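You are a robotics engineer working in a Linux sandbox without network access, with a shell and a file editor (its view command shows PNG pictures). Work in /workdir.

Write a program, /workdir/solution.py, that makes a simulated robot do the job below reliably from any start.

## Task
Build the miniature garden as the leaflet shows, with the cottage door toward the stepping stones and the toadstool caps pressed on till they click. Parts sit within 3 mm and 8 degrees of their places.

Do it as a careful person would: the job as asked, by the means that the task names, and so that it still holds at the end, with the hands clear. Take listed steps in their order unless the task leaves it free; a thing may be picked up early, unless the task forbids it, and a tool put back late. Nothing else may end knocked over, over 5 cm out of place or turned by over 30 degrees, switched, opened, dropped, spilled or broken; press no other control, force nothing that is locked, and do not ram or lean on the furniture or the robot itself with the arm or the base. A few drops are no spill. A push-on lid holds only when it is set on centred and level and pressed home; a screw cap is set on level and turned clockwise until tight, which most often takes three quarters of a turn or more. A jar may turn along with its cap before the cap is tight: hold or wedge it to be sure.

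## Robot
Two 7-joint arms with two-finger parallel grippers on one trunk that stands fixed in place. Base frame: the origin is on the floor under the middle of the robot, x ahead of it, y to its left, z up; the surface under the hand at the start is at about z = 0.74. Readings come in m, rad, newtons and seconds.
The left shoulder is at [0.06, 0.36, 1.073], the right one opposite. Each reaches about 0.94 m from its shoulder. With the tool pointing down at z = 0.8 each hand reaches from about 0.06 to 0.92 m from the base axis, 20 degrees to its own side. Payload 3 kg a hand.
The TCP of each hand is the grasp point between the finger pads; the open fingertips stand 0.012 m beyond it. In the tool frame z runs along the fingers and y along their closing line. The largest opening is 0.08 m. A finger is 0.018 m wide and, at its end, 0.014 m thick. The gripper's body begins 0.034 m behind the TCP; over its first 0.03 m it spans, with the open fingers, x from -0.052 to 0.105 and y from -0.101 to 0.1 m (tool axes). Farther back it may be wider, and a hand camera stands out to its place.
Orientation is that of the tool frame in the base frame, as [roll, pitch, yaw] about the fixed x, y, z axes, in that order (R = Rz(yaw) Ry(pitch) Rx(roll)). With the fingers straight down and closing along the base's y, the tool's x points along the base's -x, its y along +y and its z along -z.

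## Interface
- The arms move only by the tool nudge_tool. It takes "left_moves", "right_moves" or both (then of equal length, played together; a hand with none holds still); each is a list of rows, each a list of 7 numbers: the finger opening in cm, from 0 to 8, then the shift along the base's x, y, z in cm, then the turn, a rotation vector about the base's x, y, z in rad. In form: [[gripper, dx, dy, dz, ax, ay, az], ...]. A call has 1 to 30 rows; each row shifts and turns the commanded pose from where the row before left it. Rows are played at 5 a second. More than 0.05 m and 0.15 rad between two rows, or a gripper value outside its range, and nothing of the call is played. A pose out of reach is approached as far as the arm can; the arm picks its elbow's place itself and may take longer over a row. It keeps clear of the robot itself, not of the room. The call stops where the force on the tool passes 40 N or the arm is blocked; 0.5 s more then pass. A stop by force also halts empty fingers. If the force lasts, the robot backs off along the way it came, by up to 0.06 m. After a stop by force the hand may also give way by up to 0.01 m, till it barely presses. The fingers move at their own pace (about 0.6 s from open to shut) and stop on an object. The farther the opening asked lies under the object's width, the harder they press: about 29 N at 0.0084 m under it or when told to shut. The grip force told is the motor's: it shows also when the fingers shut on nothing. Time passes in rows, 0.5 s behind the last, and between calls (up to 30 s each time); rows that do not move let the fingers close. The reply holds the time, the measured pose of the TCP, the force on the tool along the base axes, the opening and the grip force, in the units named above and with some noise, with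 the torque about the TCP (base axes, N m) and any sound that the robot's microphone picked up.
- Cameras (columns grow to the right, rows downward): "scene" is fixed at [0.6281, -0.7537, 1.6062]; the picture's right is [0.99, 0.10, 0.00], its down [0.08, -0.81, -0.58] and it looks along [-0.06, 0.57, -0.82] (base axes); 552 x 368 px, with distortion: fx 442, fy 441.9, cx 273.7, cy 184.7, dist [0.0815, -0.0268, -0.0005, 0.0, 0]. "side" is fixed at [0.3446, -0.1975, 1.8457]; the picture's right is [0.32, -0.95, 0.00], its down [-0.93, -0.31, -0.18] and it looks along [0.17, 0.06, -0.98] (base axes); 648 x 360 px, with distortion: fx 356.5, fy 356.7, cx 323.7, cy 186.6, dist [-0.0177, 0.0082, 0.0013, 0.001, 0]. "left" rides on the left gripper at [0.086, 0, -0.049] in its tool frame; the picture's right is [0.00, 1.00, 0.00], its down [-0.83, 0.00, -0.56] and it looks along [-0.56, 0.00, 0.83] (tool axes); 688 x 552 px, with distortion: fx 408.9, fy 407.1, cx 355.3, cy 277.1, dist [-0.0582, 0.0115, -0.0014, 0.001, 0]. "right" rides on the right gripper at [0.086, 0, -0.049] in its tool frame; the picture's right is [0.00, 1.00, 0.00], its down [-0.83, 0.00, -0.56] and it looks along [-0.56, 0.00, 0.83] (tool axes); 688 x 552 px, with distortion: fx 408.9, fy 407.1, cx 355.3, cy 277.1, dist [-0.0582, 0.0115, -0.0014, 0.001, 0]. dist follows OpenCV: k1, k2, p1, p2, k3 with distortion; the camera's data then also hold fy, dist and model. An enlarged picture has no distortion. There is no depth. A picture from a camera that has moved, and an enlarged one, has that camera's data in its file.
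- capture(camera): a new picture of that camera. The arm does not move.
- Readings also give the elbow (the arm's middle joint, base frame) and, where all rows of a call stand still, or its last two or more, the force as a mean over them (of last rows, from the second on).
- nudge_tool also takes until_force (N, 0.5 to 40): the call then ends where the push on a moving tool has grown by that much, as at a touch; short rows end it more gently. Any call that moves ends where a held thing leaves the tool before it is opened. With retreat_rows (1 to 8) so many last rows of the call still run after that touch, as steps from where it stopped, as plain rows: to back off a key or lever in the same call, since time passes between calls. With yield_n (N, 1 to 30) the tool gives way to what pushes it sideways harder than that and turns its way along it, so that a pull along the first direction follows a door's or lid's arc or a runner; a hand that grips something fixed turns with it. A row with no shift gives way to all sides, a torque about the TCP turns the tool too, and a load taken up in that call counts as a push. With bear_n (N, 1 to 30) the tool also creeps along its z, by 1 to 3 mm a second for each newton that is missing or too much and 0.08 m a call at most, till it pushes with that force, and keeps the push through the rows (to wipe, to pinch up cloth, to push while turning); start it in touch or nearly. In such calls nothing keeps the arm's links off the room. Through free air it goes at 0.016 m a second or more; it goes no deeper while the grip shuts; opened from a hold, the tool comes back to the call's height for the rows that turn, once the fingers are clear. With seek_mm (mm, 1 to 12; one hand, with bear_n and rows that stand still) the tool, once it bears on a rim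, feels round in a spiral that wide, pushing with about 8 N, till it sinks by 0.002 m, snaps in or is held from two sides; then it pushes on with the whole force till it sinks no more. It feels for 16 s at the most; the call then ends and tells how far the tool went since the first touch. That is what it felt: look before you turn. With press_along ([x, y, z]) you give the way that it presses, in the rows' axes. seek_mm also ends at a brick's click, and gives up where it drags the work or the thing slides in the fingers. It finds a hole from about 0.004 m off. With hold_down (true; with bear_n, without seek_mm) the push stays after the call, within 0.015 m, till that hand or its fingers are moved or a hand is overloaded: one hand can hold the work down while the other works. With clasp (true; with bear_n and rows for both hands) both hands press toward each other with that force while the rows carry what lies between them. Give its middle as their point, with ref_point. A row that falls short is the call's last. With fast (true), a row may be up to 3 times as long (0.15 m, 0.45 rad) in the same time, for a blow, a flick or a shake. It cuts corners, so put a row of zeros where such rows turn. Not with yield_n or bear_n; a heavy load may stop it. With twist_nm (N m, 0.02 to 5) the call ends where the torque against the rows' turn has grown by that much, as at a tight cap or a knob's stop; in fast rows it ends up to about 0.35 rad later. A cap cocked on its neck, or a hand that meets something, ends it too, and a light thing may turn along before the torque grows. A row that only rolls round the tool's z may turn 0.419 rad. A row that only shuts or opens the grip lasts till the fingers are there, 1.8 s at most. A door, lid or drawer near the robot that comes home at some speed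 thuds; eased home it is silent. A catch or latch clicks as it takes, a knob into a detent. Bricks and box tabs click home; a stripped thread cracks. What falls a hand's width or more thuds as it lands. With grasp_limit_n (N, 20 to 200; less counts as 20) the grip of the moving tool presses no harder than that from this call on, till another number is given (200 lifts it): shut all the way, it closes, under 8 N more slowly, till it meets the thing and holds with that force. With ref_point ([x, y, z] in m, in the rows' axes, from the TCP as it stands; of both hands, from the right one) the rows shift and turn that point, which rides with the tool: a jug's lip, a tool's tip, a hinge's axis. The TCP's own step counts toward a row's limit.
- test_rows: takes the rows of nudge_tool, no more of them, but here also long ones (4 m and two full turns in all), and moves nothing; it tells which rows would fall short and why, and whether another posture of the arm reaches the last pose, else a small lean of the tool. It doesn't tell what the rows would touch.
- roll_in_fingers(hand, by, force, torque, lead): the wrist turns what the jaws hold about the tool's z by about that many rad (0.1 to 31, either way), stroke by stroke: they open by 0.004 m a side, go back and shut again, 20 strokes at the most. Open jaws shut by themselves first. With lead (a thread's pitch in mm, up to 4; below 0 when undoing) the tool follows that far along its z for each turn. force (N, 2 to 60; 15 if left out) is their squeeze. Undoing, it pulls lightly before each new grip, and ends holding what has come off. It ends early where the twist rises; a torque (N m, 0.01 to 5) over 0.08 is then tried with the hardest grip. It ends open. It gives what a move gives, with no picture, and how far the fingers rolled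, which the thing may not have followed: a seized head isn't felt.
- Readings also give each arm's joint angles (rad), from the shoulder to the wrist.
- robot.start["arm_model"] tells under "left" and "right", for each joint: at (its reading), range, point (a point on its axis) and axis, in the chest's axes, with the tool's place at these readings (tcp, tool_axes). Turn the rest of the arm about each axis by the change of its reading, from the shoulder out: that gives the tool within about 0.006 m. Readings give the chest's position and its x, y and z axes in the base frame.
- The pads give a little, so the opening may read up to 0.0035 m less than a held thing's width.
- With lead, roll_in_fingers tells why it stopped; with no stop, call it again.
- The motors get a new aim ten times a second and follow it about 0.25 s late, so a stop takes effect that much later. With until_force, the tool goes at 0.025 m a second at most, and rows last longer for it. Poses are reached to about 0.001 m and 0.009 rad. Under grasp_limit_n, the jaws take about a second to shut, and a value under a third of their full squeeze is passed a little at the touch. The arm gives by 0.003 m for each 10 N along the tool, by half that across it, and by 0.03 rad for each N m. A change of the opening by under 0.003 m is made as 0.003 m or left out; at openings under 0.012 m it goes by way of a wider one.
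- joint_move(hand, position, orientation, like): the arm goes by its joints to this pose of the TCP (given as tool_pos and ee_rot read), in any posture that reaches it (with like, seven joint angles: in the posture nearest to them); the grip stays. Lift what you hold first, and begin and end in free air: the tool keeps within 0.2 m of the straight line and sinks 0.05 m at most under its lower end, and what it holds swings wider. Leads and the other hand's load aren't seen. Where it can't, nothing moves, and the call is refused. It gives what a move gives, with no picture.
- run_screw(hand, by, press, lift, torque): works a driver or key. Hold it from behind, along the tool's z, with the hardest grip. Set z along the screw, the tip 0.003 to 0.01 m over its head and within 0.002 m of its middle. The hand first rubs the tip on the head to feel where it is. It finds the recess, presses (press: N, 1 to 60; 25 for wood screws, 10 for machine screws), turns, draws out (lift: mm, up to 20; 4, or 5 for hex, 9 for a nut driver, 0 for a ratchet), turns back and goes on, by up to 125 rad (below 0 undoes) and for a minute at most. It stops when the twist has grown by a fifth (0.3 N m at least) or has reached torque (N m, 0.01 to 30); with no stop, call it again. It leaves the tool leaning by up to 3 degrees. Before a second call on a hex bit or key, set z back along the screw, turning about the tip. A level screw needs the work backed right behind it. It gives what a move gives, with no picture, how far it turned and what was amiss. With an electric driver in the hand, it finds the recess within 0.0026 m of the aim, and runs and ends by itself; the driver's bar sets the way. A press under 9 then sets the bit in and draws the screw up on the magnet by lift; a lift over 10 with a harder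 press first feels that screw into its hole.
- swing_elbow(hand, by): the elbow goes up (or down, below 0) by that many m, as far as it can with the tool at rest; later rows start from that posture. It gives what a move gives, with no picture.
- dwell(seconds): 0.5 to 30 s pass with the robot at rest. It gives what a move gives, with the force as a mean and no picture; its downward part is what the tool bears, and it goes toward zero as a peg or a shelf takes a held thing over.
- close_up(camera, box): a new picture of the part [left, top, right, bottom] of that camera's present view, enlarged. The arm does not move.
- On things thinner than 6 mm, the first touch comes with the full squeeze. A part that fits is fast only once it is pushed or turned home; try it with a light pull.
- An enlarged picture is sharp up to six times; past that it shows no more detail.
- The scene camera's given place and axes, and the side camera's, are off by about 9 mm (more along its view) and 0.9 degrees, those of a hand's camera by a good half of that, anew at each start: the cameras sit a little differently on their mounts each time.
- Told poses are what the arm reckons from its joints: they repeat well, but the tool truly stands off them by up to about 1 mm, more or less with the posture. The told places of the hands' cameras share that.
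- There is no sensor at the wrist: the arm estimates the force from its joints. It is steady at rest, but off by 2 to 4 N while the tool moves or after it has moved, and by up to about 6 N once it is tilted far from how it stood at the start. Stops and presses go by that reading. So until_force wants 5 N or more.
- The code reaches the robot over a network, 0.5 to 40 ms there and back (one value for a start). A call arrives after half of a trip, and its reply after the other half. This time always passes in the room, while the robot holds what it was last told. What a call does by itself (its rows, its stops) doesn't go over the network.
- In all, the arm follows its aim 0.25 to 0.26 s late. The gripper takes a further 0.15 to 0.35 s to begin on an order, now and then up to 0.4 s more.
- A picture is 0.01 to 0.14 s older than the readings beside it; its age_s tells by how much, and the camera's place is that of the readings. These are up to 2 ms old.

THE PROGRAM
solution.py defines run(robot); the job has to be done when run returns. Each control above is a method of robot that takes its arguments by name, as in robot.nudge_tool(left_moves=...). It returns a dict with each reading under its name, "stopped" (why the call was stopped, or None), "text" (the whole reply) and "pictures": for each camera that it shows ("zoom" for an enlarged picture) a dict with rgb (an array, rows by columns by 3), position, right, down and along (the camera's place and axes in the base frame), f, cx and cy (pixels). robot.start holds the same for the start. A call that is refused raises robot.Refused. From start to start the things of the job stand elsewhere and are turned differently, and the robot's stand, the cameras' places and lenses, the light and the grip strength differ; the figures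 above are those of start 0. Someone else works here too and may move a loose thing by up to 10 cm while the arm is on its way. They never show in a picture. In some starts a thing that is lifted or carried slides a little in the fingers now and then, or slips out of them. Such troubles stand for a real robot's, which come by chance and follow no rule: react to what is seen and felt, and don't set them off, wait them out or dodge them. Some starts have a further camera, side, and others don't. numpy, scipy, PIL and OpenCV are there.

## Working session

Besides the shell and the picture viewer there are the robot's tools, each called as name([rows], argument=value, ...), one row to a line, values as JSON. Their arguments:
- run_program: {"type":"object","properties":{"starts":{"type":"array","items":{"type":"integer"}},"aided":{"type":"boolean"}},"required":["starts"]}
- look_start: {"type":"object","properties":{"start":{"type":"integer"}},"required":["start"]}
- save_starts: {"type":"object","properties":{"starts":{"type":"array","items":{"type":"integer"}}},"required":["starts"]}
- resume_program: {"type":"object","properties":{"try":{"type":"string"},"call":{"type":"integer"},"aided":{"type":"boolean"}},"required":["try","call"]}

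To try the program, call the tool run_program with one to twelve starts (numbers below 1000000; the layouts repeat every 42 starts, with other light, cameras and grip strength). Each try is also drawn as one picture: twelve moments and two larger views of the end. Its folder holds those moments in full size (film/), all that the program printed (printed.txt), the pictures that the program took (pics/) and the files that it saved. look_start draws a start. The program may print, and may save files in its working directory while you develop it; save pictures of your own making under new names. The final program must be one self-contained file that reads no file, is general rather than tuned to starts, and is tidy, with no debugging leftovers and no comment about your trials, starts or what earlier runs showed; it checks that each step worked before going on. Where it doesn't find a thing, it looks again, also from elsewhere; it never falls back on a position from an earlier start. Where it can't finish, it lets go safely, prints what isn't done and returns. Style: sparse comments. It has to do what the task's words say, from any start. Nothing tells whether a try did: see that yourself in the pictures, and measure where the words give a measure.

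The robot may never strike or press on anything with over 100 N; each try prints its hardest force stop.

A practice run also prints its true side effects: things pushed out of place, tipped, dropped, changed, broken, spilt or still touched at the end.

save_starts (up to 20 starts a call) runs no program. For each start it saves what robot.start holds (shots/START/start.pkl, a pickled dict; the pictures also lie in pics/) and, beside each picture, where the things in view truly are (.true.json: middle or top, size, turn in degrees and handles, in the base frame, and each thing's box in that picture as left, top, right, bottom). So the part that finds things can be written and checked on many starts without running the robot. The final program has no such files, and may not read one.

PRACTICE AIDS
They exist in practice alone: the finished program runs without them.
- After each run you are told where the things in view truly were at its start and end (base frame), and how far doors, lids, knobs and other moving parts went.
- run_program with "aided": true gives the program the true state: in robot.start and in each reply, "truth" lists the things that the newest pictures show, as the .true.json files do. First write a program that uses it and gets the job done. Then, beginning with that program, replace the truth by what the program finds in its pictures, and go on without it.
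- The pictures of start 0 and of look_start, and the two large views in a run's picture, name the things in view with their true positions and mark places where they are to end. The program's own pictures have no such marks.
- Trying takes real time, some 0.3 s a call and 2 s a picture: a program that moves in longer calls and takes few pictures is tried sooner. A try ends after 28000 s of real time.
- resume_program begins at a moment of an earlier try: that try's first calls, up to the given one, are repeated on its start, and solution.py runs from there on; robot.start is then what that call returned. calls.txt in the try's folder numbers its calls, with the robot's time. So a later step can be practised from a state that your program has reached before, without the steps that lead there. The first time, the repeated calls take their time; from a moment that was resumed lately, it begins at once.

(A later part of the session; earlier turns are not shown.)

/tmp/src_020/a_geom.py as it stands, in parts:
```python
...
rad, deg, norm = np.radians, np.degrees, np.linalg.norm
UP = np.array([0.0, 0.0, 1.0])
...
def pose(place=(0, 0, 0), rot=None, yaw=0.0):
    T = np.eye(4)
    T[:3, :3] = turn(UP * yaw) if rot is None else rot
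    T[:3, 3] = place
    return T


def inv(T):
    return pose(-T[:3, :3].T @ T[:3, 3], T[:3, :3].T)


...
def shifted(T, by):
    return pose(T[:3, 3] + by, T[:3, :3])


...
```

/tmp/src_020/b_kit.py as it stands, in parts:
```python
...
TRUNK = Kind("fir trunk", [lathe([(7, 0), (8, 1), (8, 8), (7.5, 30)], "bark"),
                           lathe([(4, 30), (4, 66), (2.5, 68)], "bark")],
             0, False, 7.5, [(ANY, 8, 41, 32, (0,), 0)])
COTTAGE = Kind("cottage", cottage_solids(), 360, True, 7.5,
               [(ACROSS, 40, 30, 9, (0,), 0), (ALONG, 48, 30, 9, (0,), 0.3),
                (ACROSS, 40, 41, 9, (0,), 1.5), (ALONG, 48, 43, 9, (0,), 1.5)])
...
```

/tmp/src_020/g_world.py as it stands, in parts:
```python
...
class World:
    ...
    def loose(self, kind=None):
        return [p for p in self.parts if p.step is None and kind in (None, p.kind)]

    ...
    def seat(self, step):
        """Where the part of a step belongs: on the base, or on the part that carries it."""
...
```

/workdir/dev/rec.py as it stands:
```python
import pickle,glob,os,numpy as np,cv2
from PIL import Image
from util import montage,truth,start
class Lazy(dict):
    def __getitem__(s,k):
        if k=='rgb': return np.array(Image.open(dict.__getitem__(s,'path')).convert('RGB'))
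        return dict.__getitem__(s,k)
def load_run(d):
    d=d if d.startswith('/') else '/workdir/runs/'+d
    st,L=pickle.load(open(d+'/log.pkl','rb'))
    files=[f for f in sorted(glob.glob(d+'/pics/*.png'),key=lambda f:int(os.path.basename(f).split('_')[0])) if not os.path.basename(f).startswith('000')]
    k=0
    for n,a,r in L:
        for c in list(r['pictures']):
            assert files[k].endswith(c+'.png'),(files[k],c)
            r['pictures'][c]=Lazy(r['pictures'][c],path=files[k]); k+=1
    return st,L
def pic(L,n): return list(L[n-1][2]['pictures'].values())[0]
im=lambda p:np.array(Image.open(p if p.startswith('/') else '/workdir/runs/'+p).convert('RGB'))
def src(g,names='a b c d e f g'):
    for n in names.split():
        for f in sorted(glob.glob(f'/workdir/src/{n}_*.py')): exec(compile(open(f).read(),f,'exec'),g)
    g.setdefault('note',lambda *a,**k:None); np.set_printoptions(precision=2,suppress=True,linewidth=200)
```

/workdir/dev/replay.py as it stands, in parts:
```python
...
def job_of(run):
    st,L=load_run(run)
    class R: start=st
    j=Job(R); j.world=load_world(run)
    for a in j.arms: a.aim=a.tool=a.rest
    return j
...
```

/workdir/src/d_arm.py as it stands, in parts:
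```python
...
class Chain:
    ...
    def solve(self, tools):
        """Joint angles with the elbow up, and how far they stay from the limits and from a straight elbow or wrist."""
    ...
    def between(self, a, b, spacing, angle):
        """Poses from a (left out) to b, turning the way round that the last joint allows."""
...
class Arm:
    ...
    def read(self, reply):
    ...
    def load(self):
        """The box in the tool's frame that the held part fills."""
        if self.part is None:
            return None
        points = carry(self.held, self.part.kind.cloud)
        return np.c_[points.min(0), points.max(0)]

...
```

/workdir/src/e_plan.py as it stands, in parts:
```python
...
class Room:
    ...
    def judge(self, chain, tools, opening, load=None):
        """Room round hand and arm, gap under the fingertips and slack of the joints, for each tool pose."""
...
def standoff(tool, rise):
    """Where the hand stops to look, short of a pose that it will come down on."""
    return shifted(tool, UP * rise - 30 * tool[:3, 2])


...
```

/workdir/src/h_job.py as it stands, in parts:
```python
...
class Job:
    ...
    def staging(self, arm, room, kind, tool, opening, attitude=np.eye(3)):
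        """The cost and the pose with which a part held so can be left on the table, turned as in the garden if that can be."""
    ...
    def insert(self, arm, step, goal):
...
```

run_program(starts=[43,85,84,90,91,96,87,89,94,103], aided=true)

```text
start 43: the program ran to its end; ended at 1403 s after 474 calls; force stops 0; side effects: none; picture: runs/021_start43/film.png
truly, at the start (base frame, m): garden base middle [0.518, -0.123, 0.752], turned -8.0 degrees; cottage middle [0.542, 0.046, 0.766], turned -27.0 degrees; footbridge middle [0.763, -0.392, 0.758], turned 104.0 degrees; picket fence middle [0.678, -0.359, 0.758], turned -64.0 degrees; picket fence middle [0.583, -0.564, 0.758], turned -158.0 degrees; fir trunk middle [0.709, -0.003, 0.774], turned -112.0 degrees; toadstool stem middle [0.95, -0.371, 0.757], turned -146.0 degrees; toadstool stem middle [0.536, -0.366, 0.757], turned 120.0 degrees; lamp post middle [0.638, 0.09, 0.773], turned -78.0 degrees; cottage roof middle [0.452, 0.042, 0.755], turned -81.0 degrees; chimney middle [0.374, 0.122, 0.759], turned -167.0 degrees; lower fir tier middle [0.729, 0.224, 0.752], turned -41.0 degrees; fir top middle [0.629, 0.181, 0.761], turned 133.0 degrees; toadstool cap middle [0.466, -0.333, 0.749], turned -45.0 degrees; toadstool cap middle [0.647, -0.271, 0.749], turned -164.0 degrees; spout middle [0.56, 0.345, 0.754], turned -90.0 degrees
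truly, at the end (base frame, m): garden base middle [0.519, -0.123, 0.752], turned -8.0 degrees; cottage middle [0.504, -0.081, 0.776], turned -8.0 degrees; footbridge middle [0.548, -0.167, 0.768], turned 172.0 degrees; picket fence middle [0.423, -0.177, 0.768], turned -8.0 degrees; picket fence middle [0.619, -0.07, 0.768], turned 172.0 degrees; fir trunk middle [0.431, -0.066, 0.784], turned -135.0 degrees; toadstool stem middle [1.012, -0.443, 0.748], turned -1.0 degrees; toadstool stem middle [0.425, -0.125, 0.767], turned 167.0 degrees; lamp post middle [0.619, -0.157, 0.783], turned -98.0 degrees; cottage roof middle [0.504, -0.081, 0.81], turned -8.0 degrees; chimney middle [0.504, -0.081, 0.829], turned 172.0 degrees; lower fir tier middle [0.431, -0.065, 0.792], turned -158.0 degrees; fir top middle [0.431, -0.066, 0.825], turned 172.0 degrees; toadstool cap middle [0.466, -0.333, 0.749], turned -45.0 degrees; toadstool cap middle [0.647, -0.271, 0.749], turned -164.0 degrees; middle slate middle [0.623, 0.55, 0.745], turned -90.0 degrees
Trying again: the toadstool stem was not gripped well.
Trying again: the toadstool stem was not gripped well.
Trying again: the toadstool stem is not where it was.
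Trying again: the toadstool stem is not where it was.
Trying again: the toadstool stem is not where it was.
Trying again: the toadstool stem cannot be grasped.
Trying again: the toadstool stem cannot be grasped.
Trying again: the toadstool stem cannot be grasped.
Trying again: the toadstool stem cannot be grasped.
Trying again: the toadstool stem cannot be grasped.
Trying again: the toadstool stem cannot be grasped.
Trying again: the toadstool stem cannot be grasped.
Trying again: the toadstool stem cannot be grasped.
Trying again: the toadstool stem cannot be grasped.
Trying again: the toadstool stem cannot be grasped.
Trying again: the toadstool stem cannot be grasped.
Stopped: too many attempts have failed.
Not done: toadstool stem, toadstool cap, toadstool cap
VERDICT ['toadstool stem [155.   0.   0.]', 'toadstool cap [212.  38.   0.]', 'toadstool cap [175.  38.   0.]'] 3 [1.34 0.   0.  ]
real time 2430 cpu 632

start 85: the program ran to its end; ended at 997 s after 454 calls; force stops 0; side effects: none; picture: runs/021_start85/film.png
truly, at the start (base frame, m): garden base middle [0.518, -0.123, 0.752], turned -8.0 degrees; cottage middle [0.542, 0.046, 0.766], turned -27.0 degrees; footbridge middle [0.763, -0.392, 0.758], turned 104.0 degrees; picket fence middle [0.678, -0.359, 0.758], turned -64.0 degrees; picket fence middle [0.583, -0.564, 0.758], turned -158.0 degrees; fir trunk middle [0.709, -0.003, 0.774], turned -112.0 degrees; toadstool stem middle [0.95, -0.371, 0.757], turned -146.0 degrees; toadstool stem middle [0.536, -0.366, 0.757], turned 120.0 degrees; lamp post middle [0.638, 0.09, 0.773], turned -78.0 degrees; cottage roof middle [0.452, 0.042, 0.755], turned -81.0 degrees; chimney middle [0.374, 0.122, 0.759], turned -167.0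 degrees; lower fir tier middle [0.729, 0.224, 0.752], turned -41.0 degrees; fir top middle [0.629, 0.181, 0.761], turned 133.0 degrees; toadstool cap middle [0.466, -0.333, 0.749], turned -45.0 degrees; toadstool cap middle [0.647, -0.271, 0.749], turned -164.0 degrees; plant cup middle [0.635, 0.352, 0.773], turned -90.0 degrees
truly, at the end (base frame, m): garden base middle [0.519, -0.123, 0.752], turned -8.0 degrees; cottage middle [0.504, -0.08, 0.776], turned -8.0 degrees; footbridge middle [0.548, -0.167, 0.768], turned 172.0 degrees; picket fence middle [0.423, -0.177, 0.768], turned -8.0 degrees; picket fence middle [0.619, -0.071, 0.768], turned 172.0 degrees; fir trunk middle [0.432, -0.066, 0.784], turned -95.0 degrees; toadstool stem middle [0.578, -0.109, 0.767], turned -8.0 degrees; toadstool stem middle [0.426, -0.125, 0.767], turned 166.0 degrees; lamp post middle [0.619, -0.157, 0.783], turned -98.0 degrees; cottage roof middle [0.504, -0.08, 0.81], turned -8.0 degrees; chimney middle [0.505, -0.08, 0.829], turned 172.0 degrees; lower fir tier middle [0.431, -0.066, 0.792], turned -131.0 degrees; fir top middle [0.431, -0.066, 0.825], turned -98.0 degrees; toadstool cap middle [0.578, -0.109, 0.788], turned -43.0 degrees; toadstool cap middle [0.426, -0.125, 0.788], turned -107.0 degrees; waterfall basin middle [0.605, 0.74, 0.768], turned -90.0 degrees
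Trying again: the lower fir tier was not gripped well.
Trying again: the toadstool stem needs another grasp.
The garden is built.
VERDICT ok 0 [1.52 0.   0.  ]
real time 1842 cpu 270

start 84: the program ran to its end; ended at 1353 s after 625 calls; force stops 0; side effects: none; picture: runs/021_start84/film.png
truly, at the start (base frame, m): garden base middle [0.564, -0.077, 0.752], turned -172.0 degrees; cottage middle [0.629, 0.252, 0.766], turned -146.0 degrees; footbridge middle [0.746, -0.201, 0.758], turned 96.0 degrees; picket fence middle [0.909, -0.34, 0.758], turned 165.0 degrees; picket fence middle [0.765, -0.311, 0.758], turned -11.0 degrees; fir trunk middle [0.574, 0.054, 0.774], turned -117.0 degrees; toadstool stem middle [0.396, -0.145, 0.757], turned -74.0 degrees; toadstool stem middle [0.58, -0.369, 0.757], turned -89.0 degrees; lamp post middle [0.674, 0.113, 0.773], turned -114.0 degrees; cottage roof middle [0.576, 0.155, 0.755], turned 115.0 degrees; chimney middle [0.383, -0.009, 0.759], turned 2.0 degrees; lower fir tier middle [0.819, 0.229, 0.752], turned -128.0 degrees; fir top middle [0.746, 0.041, 0.761], turned 179.0 degrees; toadstool cap middle [0.685, -0.36, 0.749], turned -10.0 degrees; toadstool cap middle [0.678, -0.465, 0.749], turned 117.0 degrees; plant cup middle [0.635, 0.402, 0.773], turned -90.0 degrees
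truly, at the end (base frame, m): garden base middle [0.564, -0.077, 0.752], turned -172.0 degrees; cottage middle [0.59, -0.114, 0.776], turned -172.0 degrees; footbridge middle [0.525, -0.043, 0.768], turned -172.0 degrees; picket fence middle [0.483, -0.155, 0.768], turned 8.0 degrees; picket fence middle [0.643, 0.001, 0.768], turned 8.0 degrees; fir trunk middle [0.664, -0.109, 0.784], turned -130.0 degrees; toadstool stem middle [0.654, -0.05, 0.767], turned -115.0 degrees; toadstool stem middle [0.509, -0.107, 0.767], turned -107.0 degrees; lamp post middle [0.458, -0.072, 0.783], turned -172.0 degrees; cottage roof middle [0.59, -0.115, 0.81], turned 8.0 degrees; chimney middle [0.59, -0.115, 0.829], turned 98.0 degrees; lower fir tier middle [0.664, -0.11, 0.792], turned -140.0 degrees; fir top middle [0.663, -0.109, 0.825], turned 148.0 degrees; toadstool cap middle [0.509, -0.107, 0.788], turned 13.0 degrees; toadstool cap middle [0.654, -0.05, 0.788], turned -164.0 degrees; middle slate middle [0.623, 0.6, 0.745], turned -90.0 degrees
Trying again: the right arm was stopped: stopped in row 5 (right hand): the held thing left the tool; the commanded pose is now the measured one.
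Trying again: the right arm was stopped: stopped in row 13 (right hand): the force on the tool changed by as much as was asked; the commanded pose now lies on the row's line, as far along as the tool got.
Trying again: the right arm was stopped: stopped in row 15 (right hand): the force on the tool changed by as much as was asked; the commanded pose now lies on the row's line, as far along as the tool got.
Trying again: the picket fence has shifted in the hand.
Trying again: the right arm was stopped: stopped in row 12 (right hand): the force on the tool changed by as much as was asked; the commanded pose now lies on the row's line, as far along as the tool got.
The garden is built.
VERDICT ok 0 [1.65 0.   0.  ]
real time 2438 cpu 358

start 90: the program ran to its end; ended at 830 s after 402 calls; force stops 0; side effects: none; picture: runs/021_start90/film.png
truly, at the start (base frame, m): garden base middle [0.649, -0.094, 0.752], turned -167.0 degrees; cottage middle [0.338, 0.127, 0.766], turned 138.0 degrees; footbridge middle [0.588, -0.387, 0.758], turned -57.0 degrees; picket fence middle [0.817, -0.502, 0.758], turned 87.0 degrees; picket fence middle [0.719, -0.297, 0.758], turned 140.0 degrees; fir trunk middle [0.7, 0.099, 0.774], turned -88.0 degrees; toadstool stem middle [0.735, -0.485, 0.757], turned 115.0 degrees; toadstool stem middle [0.582, -0.284, 0.757], turned -69.0 degrees; lamp post middle [0.744, 0.06, 0.773], turned -92.0 degrees; cottage roof middle [0.544, 0.175, 0.755], turned 73.0 degrees; chimney middle [0.755, 0.155, 0.759], turned 103.0 degrees; lower fir tier middle [0.57, 0.072, 0.752], turned 128.0 degrees; fir top middle [0.639, 0.253, 0.761], turned 173.0 degrees; toadstool cap middle [0.454, -0.188, 0.749], turned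 12.0 degrees; toadstool cap middle [0.905, -0.319, 0.749], turned -91.0 degrees; plant cup middle [0.635, 0.402, 0.773], turned -90.0 degrees
truly, at the end (base frame, m): garden base middle [0.649, -0.094, 0.752], turned -167.0 degrees; cottage middle [0.678, -0.129, 0.776], turned -167.0 degrees; footbridge middle [0.607, -0.063, 0.768], turned -167.0 degrees; picket fence middle [0.721, -0.011, 0.768], turned 13.0 degrees; picket fence middle [0.574, -0.18, 0.768], turned -167.0 degrees; fir trunk middle [0.751, -0.117, 0.784], turned -106.0 degrees; toadstool stem middle [0.598, -0.128, 0.767], turned 93.0 degrees; toadstool stem middle [0.736, -0.059, 0.767], turned -91.0 degrees; lamp post middle [0.544, -0.098, 0.783], turned 102.0 degrees; cottage roof middle [0.679, -0.129, 0.81], turned 13.0 degrees; chimney middle [0.679, -0.128, 0.829], turned -167.0 degrees; lower fir tier middle [0.75, -0.118, 0.792], turned 95.0 degrees; fir top middle [0.75, -0.118, 0.825], turned -177.0 degrees; toadstool cap middle [0.736, -0.059, 0.788], turned 64.0 degrees; toadstool cap middle [0.598, -0.128, 0.788], turned -49.0 degrees; middle slate middle [0.623, 0.6, 0.745], turned -90.0 degrees
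The garden is built.
VERDICT ok 0 [1.6 0.  1. ]
real time 1523 cpu 179

start 91: the program ran to its end; ended at 282 s after 103 calls; force stops 0; side effects: none; picture: runs/021_start91/film.png
truly, at the start (base frame, m): garden base middle [0.559, -0.055, 0.752], turned 155.0 degrees; cottage middle [0.938, 0.273, 0.766], turned 167.0 degrees; footbridge middle [0.592, -0.26, 0.758], turned 134.0 degrees; picket fence middle [0.737, -0.394, 0.758], turned 123.0 degrees; picket fence middle [0.802, -0.32, 0.758], turned 128.0 degrees; fir trunk middle [0.721, 0.192, 0.774], turned -123.0 degrees; toadstool stem middle [0.928, -0.299, 0.757], turned 161.0 degrees; toadstool stem middle [0.829, -0.38, 0.757], turned -138.0 degrees; lamp post middle [0.654, 0.228, 0.773], turned -103.0 degrees; cottage roof middle [0.617, 0.329, 0.755], turned 85.0 degrees; chimney middle [0.562, 0.357, 0.759], turned 118.0 degrees; lower fir tier middle [0.511, 0.151, 0.752], turned -36.0 degrees; fir top middle [0.458, 0.277, 0.761], turned -110.0 degrees; toadstool cap middle [0.719, -0.468, 0.749], turned -108.0 degrees; toadstool cap middle [0.713, -0.227, 0.749], turned 123.0 degrees; spout middle [0.61, 0.445, 0.754], turned -90.0 degrees
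truly, at the end (base frame, m): garden base middle [0.559, -0.055, 0.752], turned 155.0 degrees; cottage middle [0.944, 0.265, 0.766], turned 150.0 degrees; footbridge middle [0.592, -0.26, 0.758], turned 134.0 degrees; picket fence middle [0.737, -0.394, 0.758], turned 123.0 degrees; picket fence middle [0.802, -0.32, 0.758], turned 128.0 degrees; fir trunk middle [0.625, -0.136, 0.784], turned -153.0 degrees; toadstool stem middle [0.928, -0.299, 0.757], turned 161.0 degrees; toadstool stem middle [0.829, -0.38, 0.757], turned -138.0 degrees; lamp post middle [0.654, 0.228, 0.773], turned -103.0 degrees; cottage roof middle [0.617, 0.329, 0.755], turned 85.0 degrees; chimney middle [0.562, 0.357, 0.759], turned 118.0 degrees; lower fir tier middle [0.511, 0.151, 0.752], turned -36.0 degrees; fir top middle [0.458, 0.277, 0.761], turned -110.0 degrees; toadstool cap middle [0.719, -0.468, 0.749], turned -108.0 degrees; toadstool cap middle [0.713, -0.227, 0.749], turned 123.0 degrees; plant cup middle [0.685, 0.452, 0.773], turned -90.0 degrees
Trying again: there is no free way for the left arm.
Trying again: there is no free way for the left arm.
Trying again: there is no free way for the left arm.
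Trying again: there is no free way for the left arm.
Trying again: there is no free way for the left arm.
Trying again: there is no free way for the left arm.
Trying again: there is no free way for the left arm.
Trying again: there is no free way for the left arm.
Trying again: there is no free way for the left arm.
Trying again: there is no free way for the left arm.
Trying again: there is no free way for the left arm.
Trying again: there is no free way for the left arm.
Trying again: there is no free way for the left arm.
Trying again: there is no free way for the left arm.
Trying again: there is no free way for the left arm.
Trying again: there is no free way for the left arm.
Stopped: too many attempts have failed.
Not done: cottage, lower fir tier, cottage roof, fir top, chimney, lamp post, footbridge, picket fence, picket fence, toadstool stem, toadstool stem, toadstool cap, toadstool cap
VERDICT ['cottage [529.  10.   5.]', 'lower fir tier [308.  40.   0.]', 'cottage roof [432.  55.  70.]'] 13 [0.52 0.   0.  ]
real time 627 cpu 126

start 96: the program ran to its end; ended at 1169 s after 513 calls; force stops 0; side effects: none; picture: runs/021_start96/film.png
truly, at the start (base frame, m): garden base middle [0.673, 0.011, 0.752], turned -171.0 degrees; cottage middle [0.936, 0.355, 0.766], turned -135.0 degrees; footbridge middle [0.834, -0.277, 0.758], turned 72.0 degrees; picket fence middle [0.59, -0.312, 0.758], turned -7.0 degrees; picket fence middle [0.947, -0.318, 0.758], turned 170.0 degrees; fir trunk middle [0.835, 0.179, 0.774], turned -119.0 degrees; toadstool stem middle [0.756, 0.188, 0.757], turned -34.0 degrees; toadstool stem middle [0.763, -0.249, 0.757], turned 37.0 degrees; lamp post middle [0.824, 0.294, 0.773], turned -127.0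 degrees; cottage roof middle [0.607, 0.167, 0.755], turned 149.0 degrees; chimney middle [0.595, 0.458, 0.759], turned 37.0 degrees; lower fir tier middle [0.754, 0.287, 0.752], turned 71.0 degrees; fir top middle [0.677, 0.419, 0.761], turned -20.0 degrees; toadstool cap middle [0.684, -0.209, 0.749], turned -174.0 degrees; toadstool cap middle [0.759, -0.178, 0.749], turned 96.0 degrees; spout middle [0.66, 0.495, 0.754], turned -90.0 degrees
truly, at the end (base frame, m): garden base middle [0.673, 0.011, 0.752], turned -171.0 degrees; cottage middle [0.7, -0.026, 0.776], turned -171.0 degrees; footbridge middle [0.632, 0.045, 0.768], turned -171.0 degrees; picket fence middle [0.592, -0.068, 0.768], turned 9.0 degrees; picket fence middle [0.75, 0.089, 0.768], turned 9.0 degrees; fir trunk middle [0.773, -0.02, 0.784], turned -136.0 degrees; toadstool stem middle [0.762, 0.039, 0.767], turned -139.0 degrees; toadstool stem middle [0.619, -0.021, 0.767], turned -31.0 degrees; lamp post middle [0.567, 0.015, 0.783], turned -81.0 degrees; cottage roof middle [0.7, -0.027, 0.81], turned -171.0 degrees; chimney middle [0.7, -0.027, 0.829], turned 8.0 degrees; lower fir tier middle [0.774, -0.02, 0.792], turned 48.0 degrees; fir top middle [0.773, -0.02, 0.825], turned -121.0 degrees; toadstool cap middle [0.762, 0.039, 0.788], turned -109.0 degrees; toadstool cap middle [0.619, -0.02, 0.788], turned 55.0 degrees; smallest slate middle [0.645, 0.565, 0.745], turned -90.0 degrees
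Trying again: the toadstool cap is not where it was.
The garden is built.
VERDICT ok 0 [1.9 0.  1. ]
real time 2061 cpu 314

start 87: the program ran to its end; ended at 1081 s after 497 calls; force stops 0; side effects: none; picture: runs/021_start87/film.png
truly, at the start (base frame, m): garden base middle [0.517, -0.08, 0.752], turned -2.0 degrees; cottage middle [0.651, 0.157, 0.766], turned 57.0 degrees; footbridge middle [0.757, -0.266, 0.758], turned -117.0 degrees; picket fence middle [0.407, -0.286, 0.758], turned 90.0 degrees; picket fence middle [0.732, -0.153, 0.758], turned 160.0 degrees; fir trunk middle [0.818, -0.078, 0.774], turned -65.0 degrees; toadstool stem middle [0.844, -0.501, 0.757], turned -23.0 degrees; toadstool stem middle [0.516, -0.283, 0.757], turned 150.0 degrees; lamp post middle [0.807, 0.142, 0.773], turned -121.0 degrees; cottage roof middle [0.484, 0.183, 0.755], turned 16.0 degrees; chimney middle [0.762, 0.022, 0.759], turned -51.0 degrees; lower fir tier middle [0.648, -0.236, 0.752], turned -28.0 degrees; fir top middle [0.527, 0.059, 0.761], turned 48.0 degrees; toadstool cap middle [0.604, -0.395, 0.749], turned -138.0 degrees; toadstool cap middle [0.791, -0.526, 0.749], turned 163.0 degrees; plant cup middle [0.685, 0.352, 0.773], turned -90.0 degrees
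truly, at the end (base frame, m): garden base middle [0.518, -0.08, 0.752], turned -2.0 degrees; cottage middle [0.499, -0.04, 0.776], turned -2.0 degrees; footbridge middle [0.551, -0.122, 0.768], turned -2.0 degrees; picket fence middle [0.426, -0.143, 0.768], turned 178.0 degrees; picket fence middle [0.612, -0.019, 0.768], turned -2.0 degrees; fir trunk middle [0.425, -0.032, 0.784], turned -151.0 degrees; toadstool stem middle [0.577, -0.06, 0.767], turned 116.0 degrees; toadstool stem middle [0.425, -0.092, 0.767], turned 178.0 degrees; lamp post middle [0.62, -0.105, 0.783], turned 87.0 degrees; cottage roof middle [0.499, -0.04, 0.81], turned -2.0 degrees; chimney middle [0.498, -0.04, 0.829], turned 88.0 degrees; lower fir tier middle [0.425, -0.031, 0.792], turned -10.0 degrees; fir top middle [0.425, -0.032, 0.825], turned 58.0 degrees; toadstool cap middle [0.425, -0.092, 0.788], turned -85.0 degrees; toadstool cap middle [0.577, -0.06, 0.788], turned -164.0 degrees; largest slate middle [0.59, 0.535, 0.745], turned -90.0 degrees
Trying again: the cottage is not where it was.
Trying again: the left arm was stopped: stopped in row 1 (left hand): the held thing left the tool; the commanded pose is now the measured one.
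The garden is built.
VERDICT ok 0 [1.86 0.   1.  ]
real time 1855 cpu 249

start 89: the program ran to its end; ended at 817 s after 388 calls; force stops 0; side effects: none; picture: runs/021_start89/film.png
truly, at the start (base frame, m): garden base middle [0.655, -0.08, 0.752], turned -90.0 degrees; cottage middle [0.674, 0.168, 0.766], turned -158.0 degrees; footbridge middle [0.728, -0.357, 0.758], turned -33.0 degrees; picket fence middle [0.469, -0.242, 0.758], turned 50.0 degrees; picket fence middle [0.553, -0.297, 0.758], turned 169.0 degrees; fir trunk middle [0.574, 0.121, 0.774], turned -116.0 degrees; toadstool stem middle [0.506, -0.086, 0.757], turned -164.0 degrees; toadstool stem middle [0.772, -0.482, 0.757], turned 30.0 degrees; lamp post middle [0.797, 0.165, 0.773], turned -113.0 degrees; cottage roof middle [0.453, 0.156, 0.755], turned -111.0 degrees; chimney middle [0.512, 0.039, 0.759], turned 43.0 degrees; lower fir tier middle [0.687, 0.319, 0.752], turned 124.0 degrees; fir top middle [0.756, 0.093, 0.761], turned -104.0 degrees; toadstool cap middle [0.703, -0.28, 0.749], turned -16.0 degrees; toadstool cap middle [0.721, -0.42, 0.749], turned 1.0 degrees; plant cup middle [0.685, 0.402, 0.773], turned -90.0 degrees
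truly, at the end (base frame, m): garden base middle [0.655, -0.08, 0.752], turned -90.0 degrees; cottage middle [0.695, -0.06, 0.776], turned -90.0 degrees; footbridge middle [0.615, -0.115, 0.768], turned 90.0 degrees; picket fence middle [0.721, -0.172, 0.768], turned 90.0 degrees; picket fence middle [0.589, 0.008, 0.768], turned -90.0 degrees; fir trunk middle [0.701, 0.014, 0.784], turned -121.0 degrees; toadstool stem middle [0.677, -0.138, 0.767], turned 135.0 degrees; toadstool stem middle [0.64, 0.013, 0.767], turned -6.0 degrees; lamp post middle [0.635, -0.184, 0.783], turned -90.0 degrees; cottage roof middle [0.695, -0.059, 0.81], turned 90.0 degrees; chimney middle [0.695, -0.059, 0.829], turned 0.0 degrees; lower fir tier middle [0.701, 0.014, 0.792], turned 121.0 degrees; fir top middle [0.7, 0.015, 0.825], turned -80.0 degrees; toadstool cap middle [0.677, -0.138, 0.788], turned -46.0 degrees; toadstool cap middle [0.64, 0.013, 0.788], turned -33.0 degrees; largest slate middle [0.59, 0.585, 0.745], turned -90.0 degrees
Trying again: the fir top was not gripped well.
The garden is built.
VERDICT ok 0 [1. 0. 0.]
real time 1600 cpu 209

start 94: the program ran to its end; ended at 938 s after 438 calls; force stops 0; side effects: none; picture: runs/021_start94/film.png
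truly, at the start (base frame, m): garden base middle [0.512, 0.042, 0.752], turned -53.0 degrees; cottage middle [0.751, 0.115, 0.766], turned 149.0 degrees; footbridge middle [0.736, -0.052, 0.758], turned 22.0 degrees; picket fence middle [0.593, -0.338, 0.758], turned -7.0 degrees; picket fence middle [0.754, -0.282, 0.758], turned 105.0 degrees; fir trunk middle [0.72, 0.191, 0.774], turned -123.0 degrees; toadstool stem middle [0.687, 0.098, 0.757], turned 82.0 degrees; toadstool stem middle [0.804, -0.244, 0.757], turned -6.0 degrees; lamp post middle [0.839, 0.2, 0.773], turned -87.0 degrees; cottage roof middle [0.741, 0.292, 0.755], turned -159.0 degrees; chimney middle [0.701, 0.025, 0.759], turned -7.0 degrees; lower fir tier middle [0.647, 0.251, 0.752], turned -97.0 degrees; fir top middle [0.823, -0.012, 0.761], turned 119.0 degrees; toadstool cap middle [0.741, -0.418, 0.749], turned 33.0 degrees; toadstool cap middle [0.717, -0.181, 0.749], turned -24.0 degrees; spout middle [0.61, 0.445, 0.754], turned -90.0 degrees
truly, at the end (base frame, m): garden base middle [0.512, 0.042, 0.752], turned -53.0 degrees; cottage middle [0.532, 0.082, 0.776], turned -52.0 degrees; footbridge middle [0.502, -0.011, 0.768], turned 127.0 degrees; picket fence middle [0.407, 0.072, 0.768], turned 127.0 degrees; picket fence middle [0.62, 0.007, 0.768], turned 127.0 degrees; fir trunk middle [0.492, 0.143, 0.784], turned 31.0 degrees; toadstool stem middle [0.564, 0.009, 0.767], turned 79.0 degrees; toadstool stem middle [0.445, 0.106, 0.767], turned -19.0 degrees; lamp post middle [0.558, -0.054, 0.783], turned -143.0 degrees; cottage roof middle [0.532, 0.081, 0.81], turned -52.0 degrees; chimney middle [0.532, 0.081, 0.829], turned -52.0 degrees; lower fir tier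 middle [0.491, 0.143, 0.792], turned -12.0 degrees; fir top middle [0.491, 0.144, 0.825], turned -73.0 degrees; toadstool cap middle [0.564, 0.009, 0.788], turned 100.0 degrees; toadstool cap middle [0.445, 0.106, 0.788], turned -47.0 degrees; plant cup middle [0.685, 0.452, 0.773], turned -90.0 degrees
Trying again: the lower fir tier is not where it was.
The garden is built.
VERDICT ok 0 [1.32 0.   1.  ]
real time 1744 cpu 215

start 103: the program ran to its end; ended at 898 s after 428 calls; force stops 0; side effects: none; picture: runs/021_start103/film.png
truly, at the start (base frame, m): garden base middle [0.632, -0.003, 0.752], turned -90.0 degrees; cottage middle [0.63, 0.181, 0.766], turned -94.0 degrees; footbridge middle [0.74, -0.203, 0.758], turned -121.0 degrees; picket fence middle [0.769, -0.093, 0.758], turned 128.0 degrees; picket fence middle [0.895, -0.392, 0.758], turned 13.0 degrees; fir trunk middle [0.801, 0.15, 0.774], turned -110.0 degrees; toadstool stem middle [0.498, 0.056, 0.757], turned -53.0 degrees; toadstool stem middle [0.812, -0.165, 0.757], turned -175.0 degrees; lamp post middle [0.839, 0.118, 0.773], turned -89.0 degrees; cottage roof middle [0.785, -0.016, 0.755], turned -93.0 degrees; chimney middle [0.652, 0.259, 0.759], turned -152.0 degrees; lower fir tier middle [0.528, 0.339, 0.752], turned 180.0 degrees; fir top middle [0.784, 0.101, 0.761], turned 94.0 degrees; toadstool cap middle [0.594, -0.32, 0.749], turned -56.0 degrees; toadstool cap middle [0.667, -0.352, 0.749], turned 4.0 degrees; spout middle [0.61, 0.445, 0.754], turned -90.0 degrees
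truly, at the end (base frame, m): garden base middle [0.632, -0.003, 0.752], turned -90.0 degrees; cottage middle [0.672, 0.017, 0.776], turned -90.0 degrees; footbridge middle [0.592, -0.038, 0.768], turned -90.0 degrees; picket fence middle [0.567, 0.085, 0.768], turned 90.0 degrees; picket fence middle [0.697, -0.096, 0.768], turned -90.0 degrees; fir trunk middle [0.677, 0.091, 0.784], turned -49.0 degrees; toadstool stem middle [0.654, -0.061, 0.767], turned -28.0 degrees; toadstool stem middle [0.618, 0.089, 0.767], turned 169.0 degrees; lamp post middle [0.612, -0.107, 0.783], turned 180.0 degrees; cottage roof middle [0.672, 0.017, 0.81], turned 90.0 degrees; chimney middle [0.673, 0.016, 0.829], turned 90.0 degrees; lower fir tier middle [0.678, 0.091, 0.792], turned 140.0 degrees; fir top middle [0.677, 0.09, 0.825], turned -91.0 degrees; toadstool cap middle [0.654, -0.061, 0.788], turned -26.0 degrees; toadstool cap middle [0.618, 0.089, 0.788], turned -36.0 degrees; plant cup middle [0.685, 0.452, 0.773], turned -90.0 degrees
The garden is built.
VERDICT ok 0 [1.41 0.   0.  ]
real time 1650 cpu 191
```

```bash
cd /workdir/runs; awk '/STEP 11/{f=1} f' 021_start43/notes.txt | grep -v "sighting\|lawn" | head -48 | cut -c1-250; echo; awk '/STEP 1 /{f=1} f' 021_start91/notes.txt | grep -v "sighting\|lawn" | head -24 | cut -c1-250
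```

```text
318 STEP 11 toadstool stem
322 refit toadstool stem [ 947.9  -372.17  739.87] [-0.15  0.21 -0.05] [0. 0. 0.] 0.88
322 pinch 16.85 ('right', np.float64(12.682424413784247), np.float64(68.53648488275685), np.float64(7.374444004327731), array([  0.  ,   0.  ,  16.  , -14.65, -98.92,  16.  ]))
322 FORCED toadstool stem [-0.15  0.6  -0.8 ] True
325 refit toadstool stem [ 947.99 -371.76  739.21] [ 0.09  0.41 -0.66] [-0. -0. -0.] 0.84
328 grip 0.0 12.68 [-1.1  1.6  0.1] [ 0.16 -0.06  0.77]
329 MISHAP the toadstool stem was not gripped well
336 STEP 11 toadstool stem
336 chosen inf None
340 refit toadstool stem [ 961.62 -411.75  747.6 ] [-0.22 -0.33 -0.22] [-0.01 -0.05  0.03] 0.92
340 chosen inf None
340 pinch 9.64 ('right', np.float64(19.189611811527357), np.float64(46.66357832441664), np.float64(4.233267918654582), array([  0.,   0.,  35.,   0.,   0., 135.]))
343 refit toadstool stem [ 962.45 -411.59  747.63] [0.83 0.16 0.03] [-0.41  0.76 -0.03] 0.91
346 grip 0.0 19.19 [-0.6  2.1 -1.1] [ 0.09  0.38 -0.23]
347 MISHAP the toadstool stem was not gripped well
354 doubtful toadstool stem [ 973.81 -261.27  750.26] 99.55 1.06
354 STEP 11 toadstool stem
354 chosen inf None
355 swing [ 0.56  0.73 -0.45  1.7   0.74  0.31 -0.49] [ 0.12  0.66 -0.    1.75 -0.02  0.21  0.02]
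360 refit toadstool stem [ 967.17 -254.8   750.37] [-6.64  6.47  0.11] [ 0.24  0.   -7.35] 0.5
360 MISHAP the toadstool stem is not where it was
365 swing [ 0.71  0.76 -0.55  1.68  0.26  0.34  0.36] [ 0.22  0.66 -0.02  1.66 -0.55  0.38  0.9 ]
368 STEP 11 toadstool stem
385 base [-0.03 -0.21 -0.04] -0.0 0.8
385 doubtful toadstool stem [ 868.74 -328.63  750.39] 100.0 1.03
385 chosen inf None
389 swing [-0.45  0.99  0.52  1.36  0.11  0.7  -1.36] [-0.09  0.91  0.02  1.33  0.68  0.81 -1.63]
392 refit toadstool stem [ 868.22 -318.82  750.9 ] [-0.52  9.81  0.51] [ 0.08 -0.51  9.62] 0.41
392 MISHAP the toadstool stem is not where it was
398 doubtful toadstool stem [ 976.9  -146.64  751.25] 100.2 1.03
398 STEP 11 toadstool stem
398 chosen inf None
402 refit toadstool stem [ 976.9  -146.64  751.25] [0. 0. 0.] [0. 0. 0.] 0.0
402 MISHAP the toadstool stem is not where it was
408 STEP 11 toadstool stem
425 base [0.14 0.15 0.16] -0.06 0.79
425 doubtful toadstool stem [606.67 422.75 750.84] 100.56 1.04
425 chosen inf None
428 swing [ 0.7   0.48 -0.75  2.25  0.11  0.53  1.46] [-0.07  0.35 -0.01  2.23 -0.48  0.58  1.87]
431 refit toadstool stem [606.95 423.84 750.91] [0.28 1.09 0.08] [-0.26 -0.2  -2.95] 0.65
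431 chosen inf None
431 pinch inf None
431 MISHAP the toadstool stem cannot be grasped
431 STEP 11 toadstool stem
431 chosen inf None
435 refit toadstool stem [607.09 423.94 750.95] [0.14 0.1  0.04] [ 0.16 -0.28  0.2 ] 0.62
435 chosen inf None
435 pinch inf None

56 STEP 1 cottage
60 refit cottage [938.95 272.72 739.37] [ 0.57  0.46 -0.3 ] [-0.   -0.   -0.39] 0.85
60 pinch inf None
60 FORCED cottage [0.62 0.55 0.  ] False
67 chosen inf None
72 refit cottage [939.01 272.6  739.56] [ 0.06 -0.12  0.19] [-0.   -0.    0.03] 0.74
72 chosen inf None
72 pinch 5.0 ('left', np.float64(49.07128206285779), np.float64(59.07128206285779), np.float64(4.180257572495776), array([  0.,   0.,  35.,   0.,   0., 135.]))
75 refit cottage [937.74 272.5  739.9 ] [-1.27 -0.1   0.34] [ 0.   -0.    0.08] 0.95
78 grip 41.0 49.07 [-2.  -0.2  2.1] [-0.48 -0.49 -0.45]
79 stage 1.42 [360.  10. 740.] 0.0
79 MISHAP there is no free way for the left arm
80 STEP 1 cottage
80 stage 1.42 [360.  10. 740.] 0.0
80 MISHAP there is no free way for the left arm
81 STEP 1 cottage
81 stage 1.42 [360.  10. 740.] 0.0
81 MISHAP there is no free way for the left arm
82 STEP 1 cottage
82 stage 1.42 [360.  10. 740.] 0.0
82 MISHAP there is no free way for the left arm
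83 STEP 1 cottage
83 stage 1.42 [360.  10. 740.] 0.0
83 MISHAP there is no free way for the left arm
```

```bash
cd /workdir/dev; cat > /tmp/t.py <<'E'
import sys; sys.path.insert(0,'/workdir/dev')
from replay import *
run='021_start91'; st,L=load_run(run); j=job_of(run); w=j.world
tr=w.loose(TRUNK)[0]; tr.T=w.seat(0); tr.step=0
c=w.loose(COTTAGE)[0]; w.parts.remove(c); arm=j.arms[1]
arm.read(L[77][2]); held=inv(arm.tool)@c.T
arm.read(L[78][2]); arm.aim=arm.tool; arm.part=c; arm.held=held; arm.opening=41
print(arm.tool, arm.joints)
room=w.room(); cost,goal=j.staging(arm,room,COTTAGE,inv(held),80,c.T[:3,:3]); G=standoff(goal@inv(held),25); print(cost,G)
print(room.judge(arm.chain,[arm.aim,G],41,arm.load()), arm.chain.solve(np.array([arm.aim,G]))[0])
hub=np.array([480,200,0])
for z in (0,930,1000):
  for th in (0,1):
    R=lambda T: shifted(T,UP*max(0,z-T[2,3])); stops=[arm.aim,R(arm.aim),R(G),G]
    if th: stops[2:2]=[pose(hub+UP*z,T[:3,:3]) for T in (arm.aim,G)]
    poses=np.array(sum([arm.chain.between(a,b,15,0.065) for a,b in zip(stops,stops[1:]) if norm(a-b)>1e-6],[]))
    f,g,s=room.judge(arm.chain,poses,41,arm.load()); print(z,th,len(poses),'\n',f.round()[::2],'\n',s[::2])
E
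python3 /tmp/t.py; cd ../runs;  awk '/STEP 11/{f=1} f' 021_start85/notes.txt | grep -v "sighting\|lawn" | head -16 | cut -c1-250; grep -h -A4 "FORCED.*True" 021_*/notes.txt | grep "FORCED\|grip" | paste - - | cut -c1-150 | head -80
```

```text
[[  0.48  -0.68   0.55 920.2 ]
 [ -0.45  -0.73  -0.51 281.5 ]
 [  0.75  -0.    -0.66 906.7 ]
 [  0.     0.     0.     1.  ]] [0.   1.02 0.08 1.1  0.99 0.55 1.67]
1.410262076438436 [[ -0.41  -0.79  -0.46 382.02]
 [ -0.52   0.62  -0.59  47.79]
 [  0.75  -0.    -0.66 817.06]
 [  0.     0.     0.     1.  ]]
(array([41.39, 15.1 ]), array([106.83,  46.26]), array([0.34, 0.56])) [[0.03 1.02 0.03 1.09 1.04 0.57 1.65]
 [0.51 0.37 0.02 2.39 1.14 0.96 0.46]]
0 0 41 
 [30.  6.  0.  0.  1. 22. 55. 57. 46. 48. 53. 50. 46. 35. 32. 23. 12.  2.  5. 18. 15.] 
 [0.33 0.32 0.33 0.35 0.37 0.39 0.42 0.45 0.48 0.5  0.53 0.56 0.58 0.6  0.61 0.62 0.62 0.62 0.61 0.59 0.56]
0 1 245 
 [  38.   33.   28.   24.   15.   -1.   -1.   -1.   -1.   -1.   -1.   -1.   -1.   -1.   -1.   -1.   -1.   -1.   -1.   -1.   -1.   -1.   -1.   -1.   -1.   -1.   -1.   -1.   -1.   -1.   -1.   -1.   -1.
   -1.   -1.   -1.   -1.   -1.   -1.   -1.   -1.   -1.   -1.   -1.   -1.   -1.   -1.   -1.   -1.   -1.   -1.   -1.   -1.   -1.   -1.   -1.   -1.   -1.   -1.   -1.   -1.   -1.   -1.   -1.   -1.   -1.
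   -1.   -1.   -1.   -1.   -1.   -1.   -1.   -1.   -1.   -1.   -1.   -1.   -1.   -1.   -1.   -1.   -1.   -1.   -1.   -1.   -1.   -1.   -1.   -1.   -1.   -1.   -1.   -1.   -1.   -1.   -1.   -1.   -1.
   -1.   -1.   -1.   -1.   -1.   -1.   -1.   -1.   -1. -393. -364. -335. -306. -277. -248. -218. -189. -160. -131. -102.  -72.  -43.  -14.   15.] 
 [ 0.3   0.22  0.15  0.08  0.01 -0.04 -0.1  -0.16 -0.21 -0.26 -0.3  -0.34 -0.39 -0.43 -0.47 -0.5  -0.54 -0.57 -0.6  -0.62 -0.64 -0.67 -0.69 -0.7  -0.71 -0.71 -0.71 -0.7  -0.67 -0.59 -1.   -1.   -1.
 -1.   -1.   -1.   -1.   -1.   -1.   -1.   -1.   -1.   -1.   -1.   -1.   -1.   -1.   -1.   -1.   -1.   -1.   -1.   -1.   -1.   -1.   -1.   -1.   -1.   -1.   -1.   -1.   -1.   -1.   -1.   -1.   -1.
 -1.   -1.   -1.   -1.   -1.   -1.   -1.   -1.   -1.   -1.   -1.   -1.   -1.   -1.   -1.   -1.   -1.   -1.   -1.   -1.   -1.   -1.   -1.   -1.   -1.   -1.   -1.   -1.   -1.   -1.   -1.   -1.   -1.
 -1.   -1.   -1.   -1.   -1.   -1.   -0.36 -0.19 -0.07  0.04  0.14  0.24  0.33  0.39  0.36  0.35  0.35  0.35  0.37  0.39  0.42  0.46  0.51  0.56]
930 0 51 
 [38. 23.  0.  0.  0. 22. 60. 60. 60. 60. 60. 60. 60. 60. 60. 60. 60. 60. 60. 60. 60. 60. 60. 55. 43. 15.] 
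 [0.33 0.35 0.38 0.4  0.43 0.47 0.51 0.55 0.6  0.65 0.69 0.74 0.78 0.82 0.77 0.73 0.68 0.64 0.6  0.57 0.53 0.5  0.51 0.52 0.54 0.56]
930 1 212 
 [38. 30. 21. 11.  3.  0.  0.  3.  5. 13. 19. -1. -1. -1. -1. -1. -1. -1. -1. -1. -1. -1. -1. -1. -1. -1. -1. -1. -1. -1. -1. -1. -1. -1. -1. -1. -1. -1. -1. -1. -1. -1. -1. -1. -1. -1. -1. -1. -1.
 -1. -1. -1. -1. -1. -1. -1. -1. -1. -1. -1. -1. -1. -1. -1. -1. 60. 60. 60. 60. 60. 60. 60. 60. 60. 60. 60. 60. 60. 60. 60. 60. 60. 60. 60. 60. 60. 60. 60. 60. 60. 60. 60. 60. 60. 60. 60. 60. 60.
 60. 60. 60. 60. 60. 60. 45. 29.] 
 [ 0.33  0.35  0.3   0.26  0.22  0.18  0.14  0.11  0.07  0.04  0.01 -0.02 -0.04 -0.07 -0.1  -0.12 -0.15 -0.17 -0.2  -0.22 -0.24 -0.26 -0.28 -0.3  -0.32 -0.34 -0.36 -0.38 -0.4  -0.42 -0.44 -0.46 -0.47
 -0.49 -0.51 -0.52 -0.54 -0.55 -0.57 -0.66 -0.81 -0.96 -1.1  -1.25 -1.39 -1.54 -1.68 -1.83 -1.97 -2.12 -1.95 -1.77 -1.6  -1.43 -1.26 -1.08 -0.91 -0.75 -0.58 -0.42 -0.26 -0.19 -0.14 -0.08 -0.03  0.02
  0.08  0.14  0.19  0.25  0.31  0.35  0.36  0.37  0.38  0.39  0.41  0.42  0.43  0.45  0.46  0.47  0.49  0.5   0.52  0.53  0.55  0.57  0.58  0.6   0.61  0.63  0.65  0.66  0.68  0.7   0.65  0.61  0.58
  0.55  0.53  0.51  0.51  0.51  0.53  0.55]
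1000 0 61 
 [38. 31. 25. 16.  9. 15. 60. 60. 60. 60. 60. 60. 60. 60. 60. 60. 60. 60. 60. 60. 60. 60. 60. 60. 60. 60. 60. 60. 55. 43. 15.] 
 [0.33 0.29 0.25 0.2  0.27 0.33 0.38 0.43 0.47 0.51 0.55 0.6  0.64 0.68 0.72 0.76 0.81 0.77 0.72 0.68 0.64 0.61 0.57 0.53 0.51 0.5  0.5  0.51 0.52 0.54 0.56]
1000 1 222 
 [38. 31. 25. 16.  9.  9. 14. 18. 18. 60. 60. 60. 60. 60. 60. 60. 60. 60. 60. 60. -1. -1. -1. -1. -1. -1. -1. -1. -1. -1. -1. -1. -1. -1. -1. -1. -1. -1. -1. -1. -1. -1. -1. -1. -1. -1. -1. -1. -1.
 -1. -1. -1. -1. -1. -1. -1. -1. -1. -1. -1. -1. -1. 60. 60. 60. 60. 60. 60. 60. 60. 60. 60. 60. 60. 60. 60. 60. 60. 60. 60. 60. 60. 60. 60. 60. 60. 60. 60. 60. 60. 60. 60. 60. 60. 60. 60. 60. 60.
 60. 60. 60. 60. 60. 60. 60. 60. 60. 60. 60. 45. 29.] 
 [ 0.33  0.29  0.25  0.2   0.36  0.43  0.39  0.35  0.32  0.28  0.25  0.22  0.19  0.16  0.13  0.1   0.08  0.05  0.03  0.01 -0.02 -0.04 -0.06 -0.08 -0.1  -0.12 -0.14 -0.15 -0.17 -0.19 -0.2  -0.22 -0.24
 -0.25 -0.26 -0.28 -0.29 -0.3  -0.32 -0.33 -0.34 -0.35 -0.4  -0.54 -0.68 -0.82 -0.96 -1.1  -1.24 -1.37 -1.51 -1.65 -1.62 -1.44 -1.25 -1.08 -0.9  -0.74 -0.57 -0.42 -0.26 -0.11  0.03  0.1   0.16  0.22
  0.27  0.28  0.29  0.3   0.31  0.32  0.34  0.35  0.36  0.37  0.39  0.4   0.42  0.43  0.45  0.46  0.48  0.49  0.51  0.52  0.54  0.56  0.57  0.59  0.6   0.62  0.64  0.65  0.67  0.69  0.7   0.72  0.7
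  0.66  0.62  0.59  0.56  0.53  0.52  0.51  0.5   0.51  0.51  0.53  0.55]
320 STEP 11 toadstool stem
320 chosen inf None
324 refit toadstool stem [ 948.28 -370.57  739.76] [0.23 0.11 0.02] [-0. -0.  0.] 0.91
324 chosen inf None
324 pinch 7.76 ('right', np.float64(13.675748462283082), np.float64(23.67574846228308), np.float64(3.9316580164663026), array([-29.06, -21.5 ,  26.79, -29.06, -21.5 , 126.79]))
327 refit toadstool stem [ 949.71 -369.98  739.69] [ 1.43  0.59 -0.07] [ 0. -0.  0.] 0.92
327 MISHAP the toadstool stem needs another grasp
328 STEP 11 toadstool stem
328 chosen inf None
332 refit toadstool stem [ 948.29 -370.84  739.44] [-1.42 -0.86 -0.24] [-0. -0. -0.] 0.9
332 chosen inf None
332 pinch 14.98 ('right', np.float64(12.620625337996898), np.float64(80.0), np.float64(8.44611273930081), array([  0.  ,   0.  ,  16.  , -25.14, -96.79,  16.  ]))
335 refit toadstool stem [ 950.07 -369.47  739.35] [ 1.78  1.37 -0.09] [-0. -0.  0.] 0.92
338 grip 10.8 12.62 [ 2.3  0.6 -1.4] [ 0.06 -0.54  0.42]
339 stage 0.31 [510.  40. 740.] 0.0
342 hover1 [-0.02  0.77 26.46] [-0.2 -1.6  1.3]
42 FORCED fir trunk [0.19 0.74 0.8 ] True	49 grip 6.9 7.96 [-2.4 -0.6  4.5] [ 1.68 -0.35  3.08]
188 FORCED lamp post [0.03 0.56 0.8 ] True	195 grip 12.6 12.63 [1.3 2.5 4.8] [-0.16  0.56  0.92]
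272 FORCED picket fence [0.41 0.62 0.  ] True	279 grip 11.1 15.98 [-2.7  0.3  0.6] [-0.14  1.08  0.57]
80 FORCED lower fir tier [-0.18  0.66  0.8 ] True	88 grip 49.7 51.51 [-0.9  1.4  0.6] [-0.66  0.66  0.13]
148 FORCED fir top [-0.47  0.68  0.8 ] True	156 grip 37.0 37.77 [-2.5  1.7  0.2] [-0.61  0.11  0.65]
322 FORCED toadstool stem [-0.15  0.6  -0.8 ] True	328 grip 0.0 12.68 [-1.1  1.6  0.1] [ 0.16 -0.06  0.77]
329 MISHAP the toadstool stem was not gripped well	487 FORCED toadstool stem [0.16 0.59 0.  ] True
495 grip 15.2 16.66 [0.3 0.6 0.6] [ 0.43 -1.    0.48]	88 FORCED lower fir tier [-0.14  0.57  0.8 ] True
96 grip 0.0 50.21 [ 1.1  0.7 -0.5] [ 0.36 -0.89  0.42]	97 MISHAP the lower fir tier was not gripped well
147 FORCED fir top [ 0.44  0.55 -0.8 ] True	154 grip 36.5 37.82 [-1.  -1.5  0.6] [-0.17 -0.19  0.7 ]
43 FORCED fir trunk [-0.14  0.76  0.  ] True	50 grip 7.2 7.94 [-1.6 -0.7  0.7] [ 0.73  0.33 -0.  ]
122 FORCED lower fir tier [-0.5   0.78  0.  ] True	129 grip 42.6 47.39 [ 0.3 -1.2  3.4] [0.64 0.27 2.93]
216 FORCED chimney [0.43 0.59 0.  ] True	223 grip 17.1 17.04 [-1.4 -2.1  1.7] [ 0.69 -0.52  0.35]
262 FORCED lamp post [0.08 0.8  0.  ] True	269 grip 14.1 14.63 [-0.4  1.4  0. ] [-0.02 -0.89  0.16]
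132 FORCED fir top [0.67 0.59 0.  ] True	139 grip 0.0 35.36 [2.6 0.3 4.4] [ 0.53 -0.11  1.17]
140 MISHAP the fir top was not gripped well	168 FORCED lamp post [-0.05  0.59  0.  ] True
175 grip 12.5 14.55 [-0.6  1.2  0.1] [0.29 0.53 0.31]	44 FORCED fir trunk [ 0.66  0.71 -0.8 ] True
51 grip 7.2 7.98 [1.5 3.5 4.9] [ 1.48 -0.56  5.02]	111 FORCED lower fir tier [0.61 0.69 0.  ] True
118 grip 50.4 51.47 [-0.4  3.5 -2.3] [ 0.15 -0.22 -0.19]	64 FORCED cottage [0.58 0.58 0.  ] True
70 grip 42.8 51.03 [ 0.1 -1.3  0.2] [-1.25 -0.35 -0.35]	128 FORCED cottage roof [0.47 0.69 0.  ] True
135 grip 53.6 66.01 [0.5 0.  3.5] [-0.36 -0.88  0.67]	239 FORCED footbridge [-0.64  0.74  0.8 ] True
245 grip 26.0 69.93 [-1.2 -0.1  1.1] [-0.03  0.41  0.59]	291 FORCED picket fence [0.65 0.68 0.  ] True
297 grip 2.8 14.71 [-0.7 -1.3  2.5] [-0.19 -1.02  0.51]	355 FORCED toadstool stem [-0.67  0.69  0.8 ] True
361 grip 13.6 15.16 [-1.2 -1.3  0.4] [-0.26  0.22  0.07]	418 FORCED toadstool cap [-0.08  0.65  0.8 ] True
```

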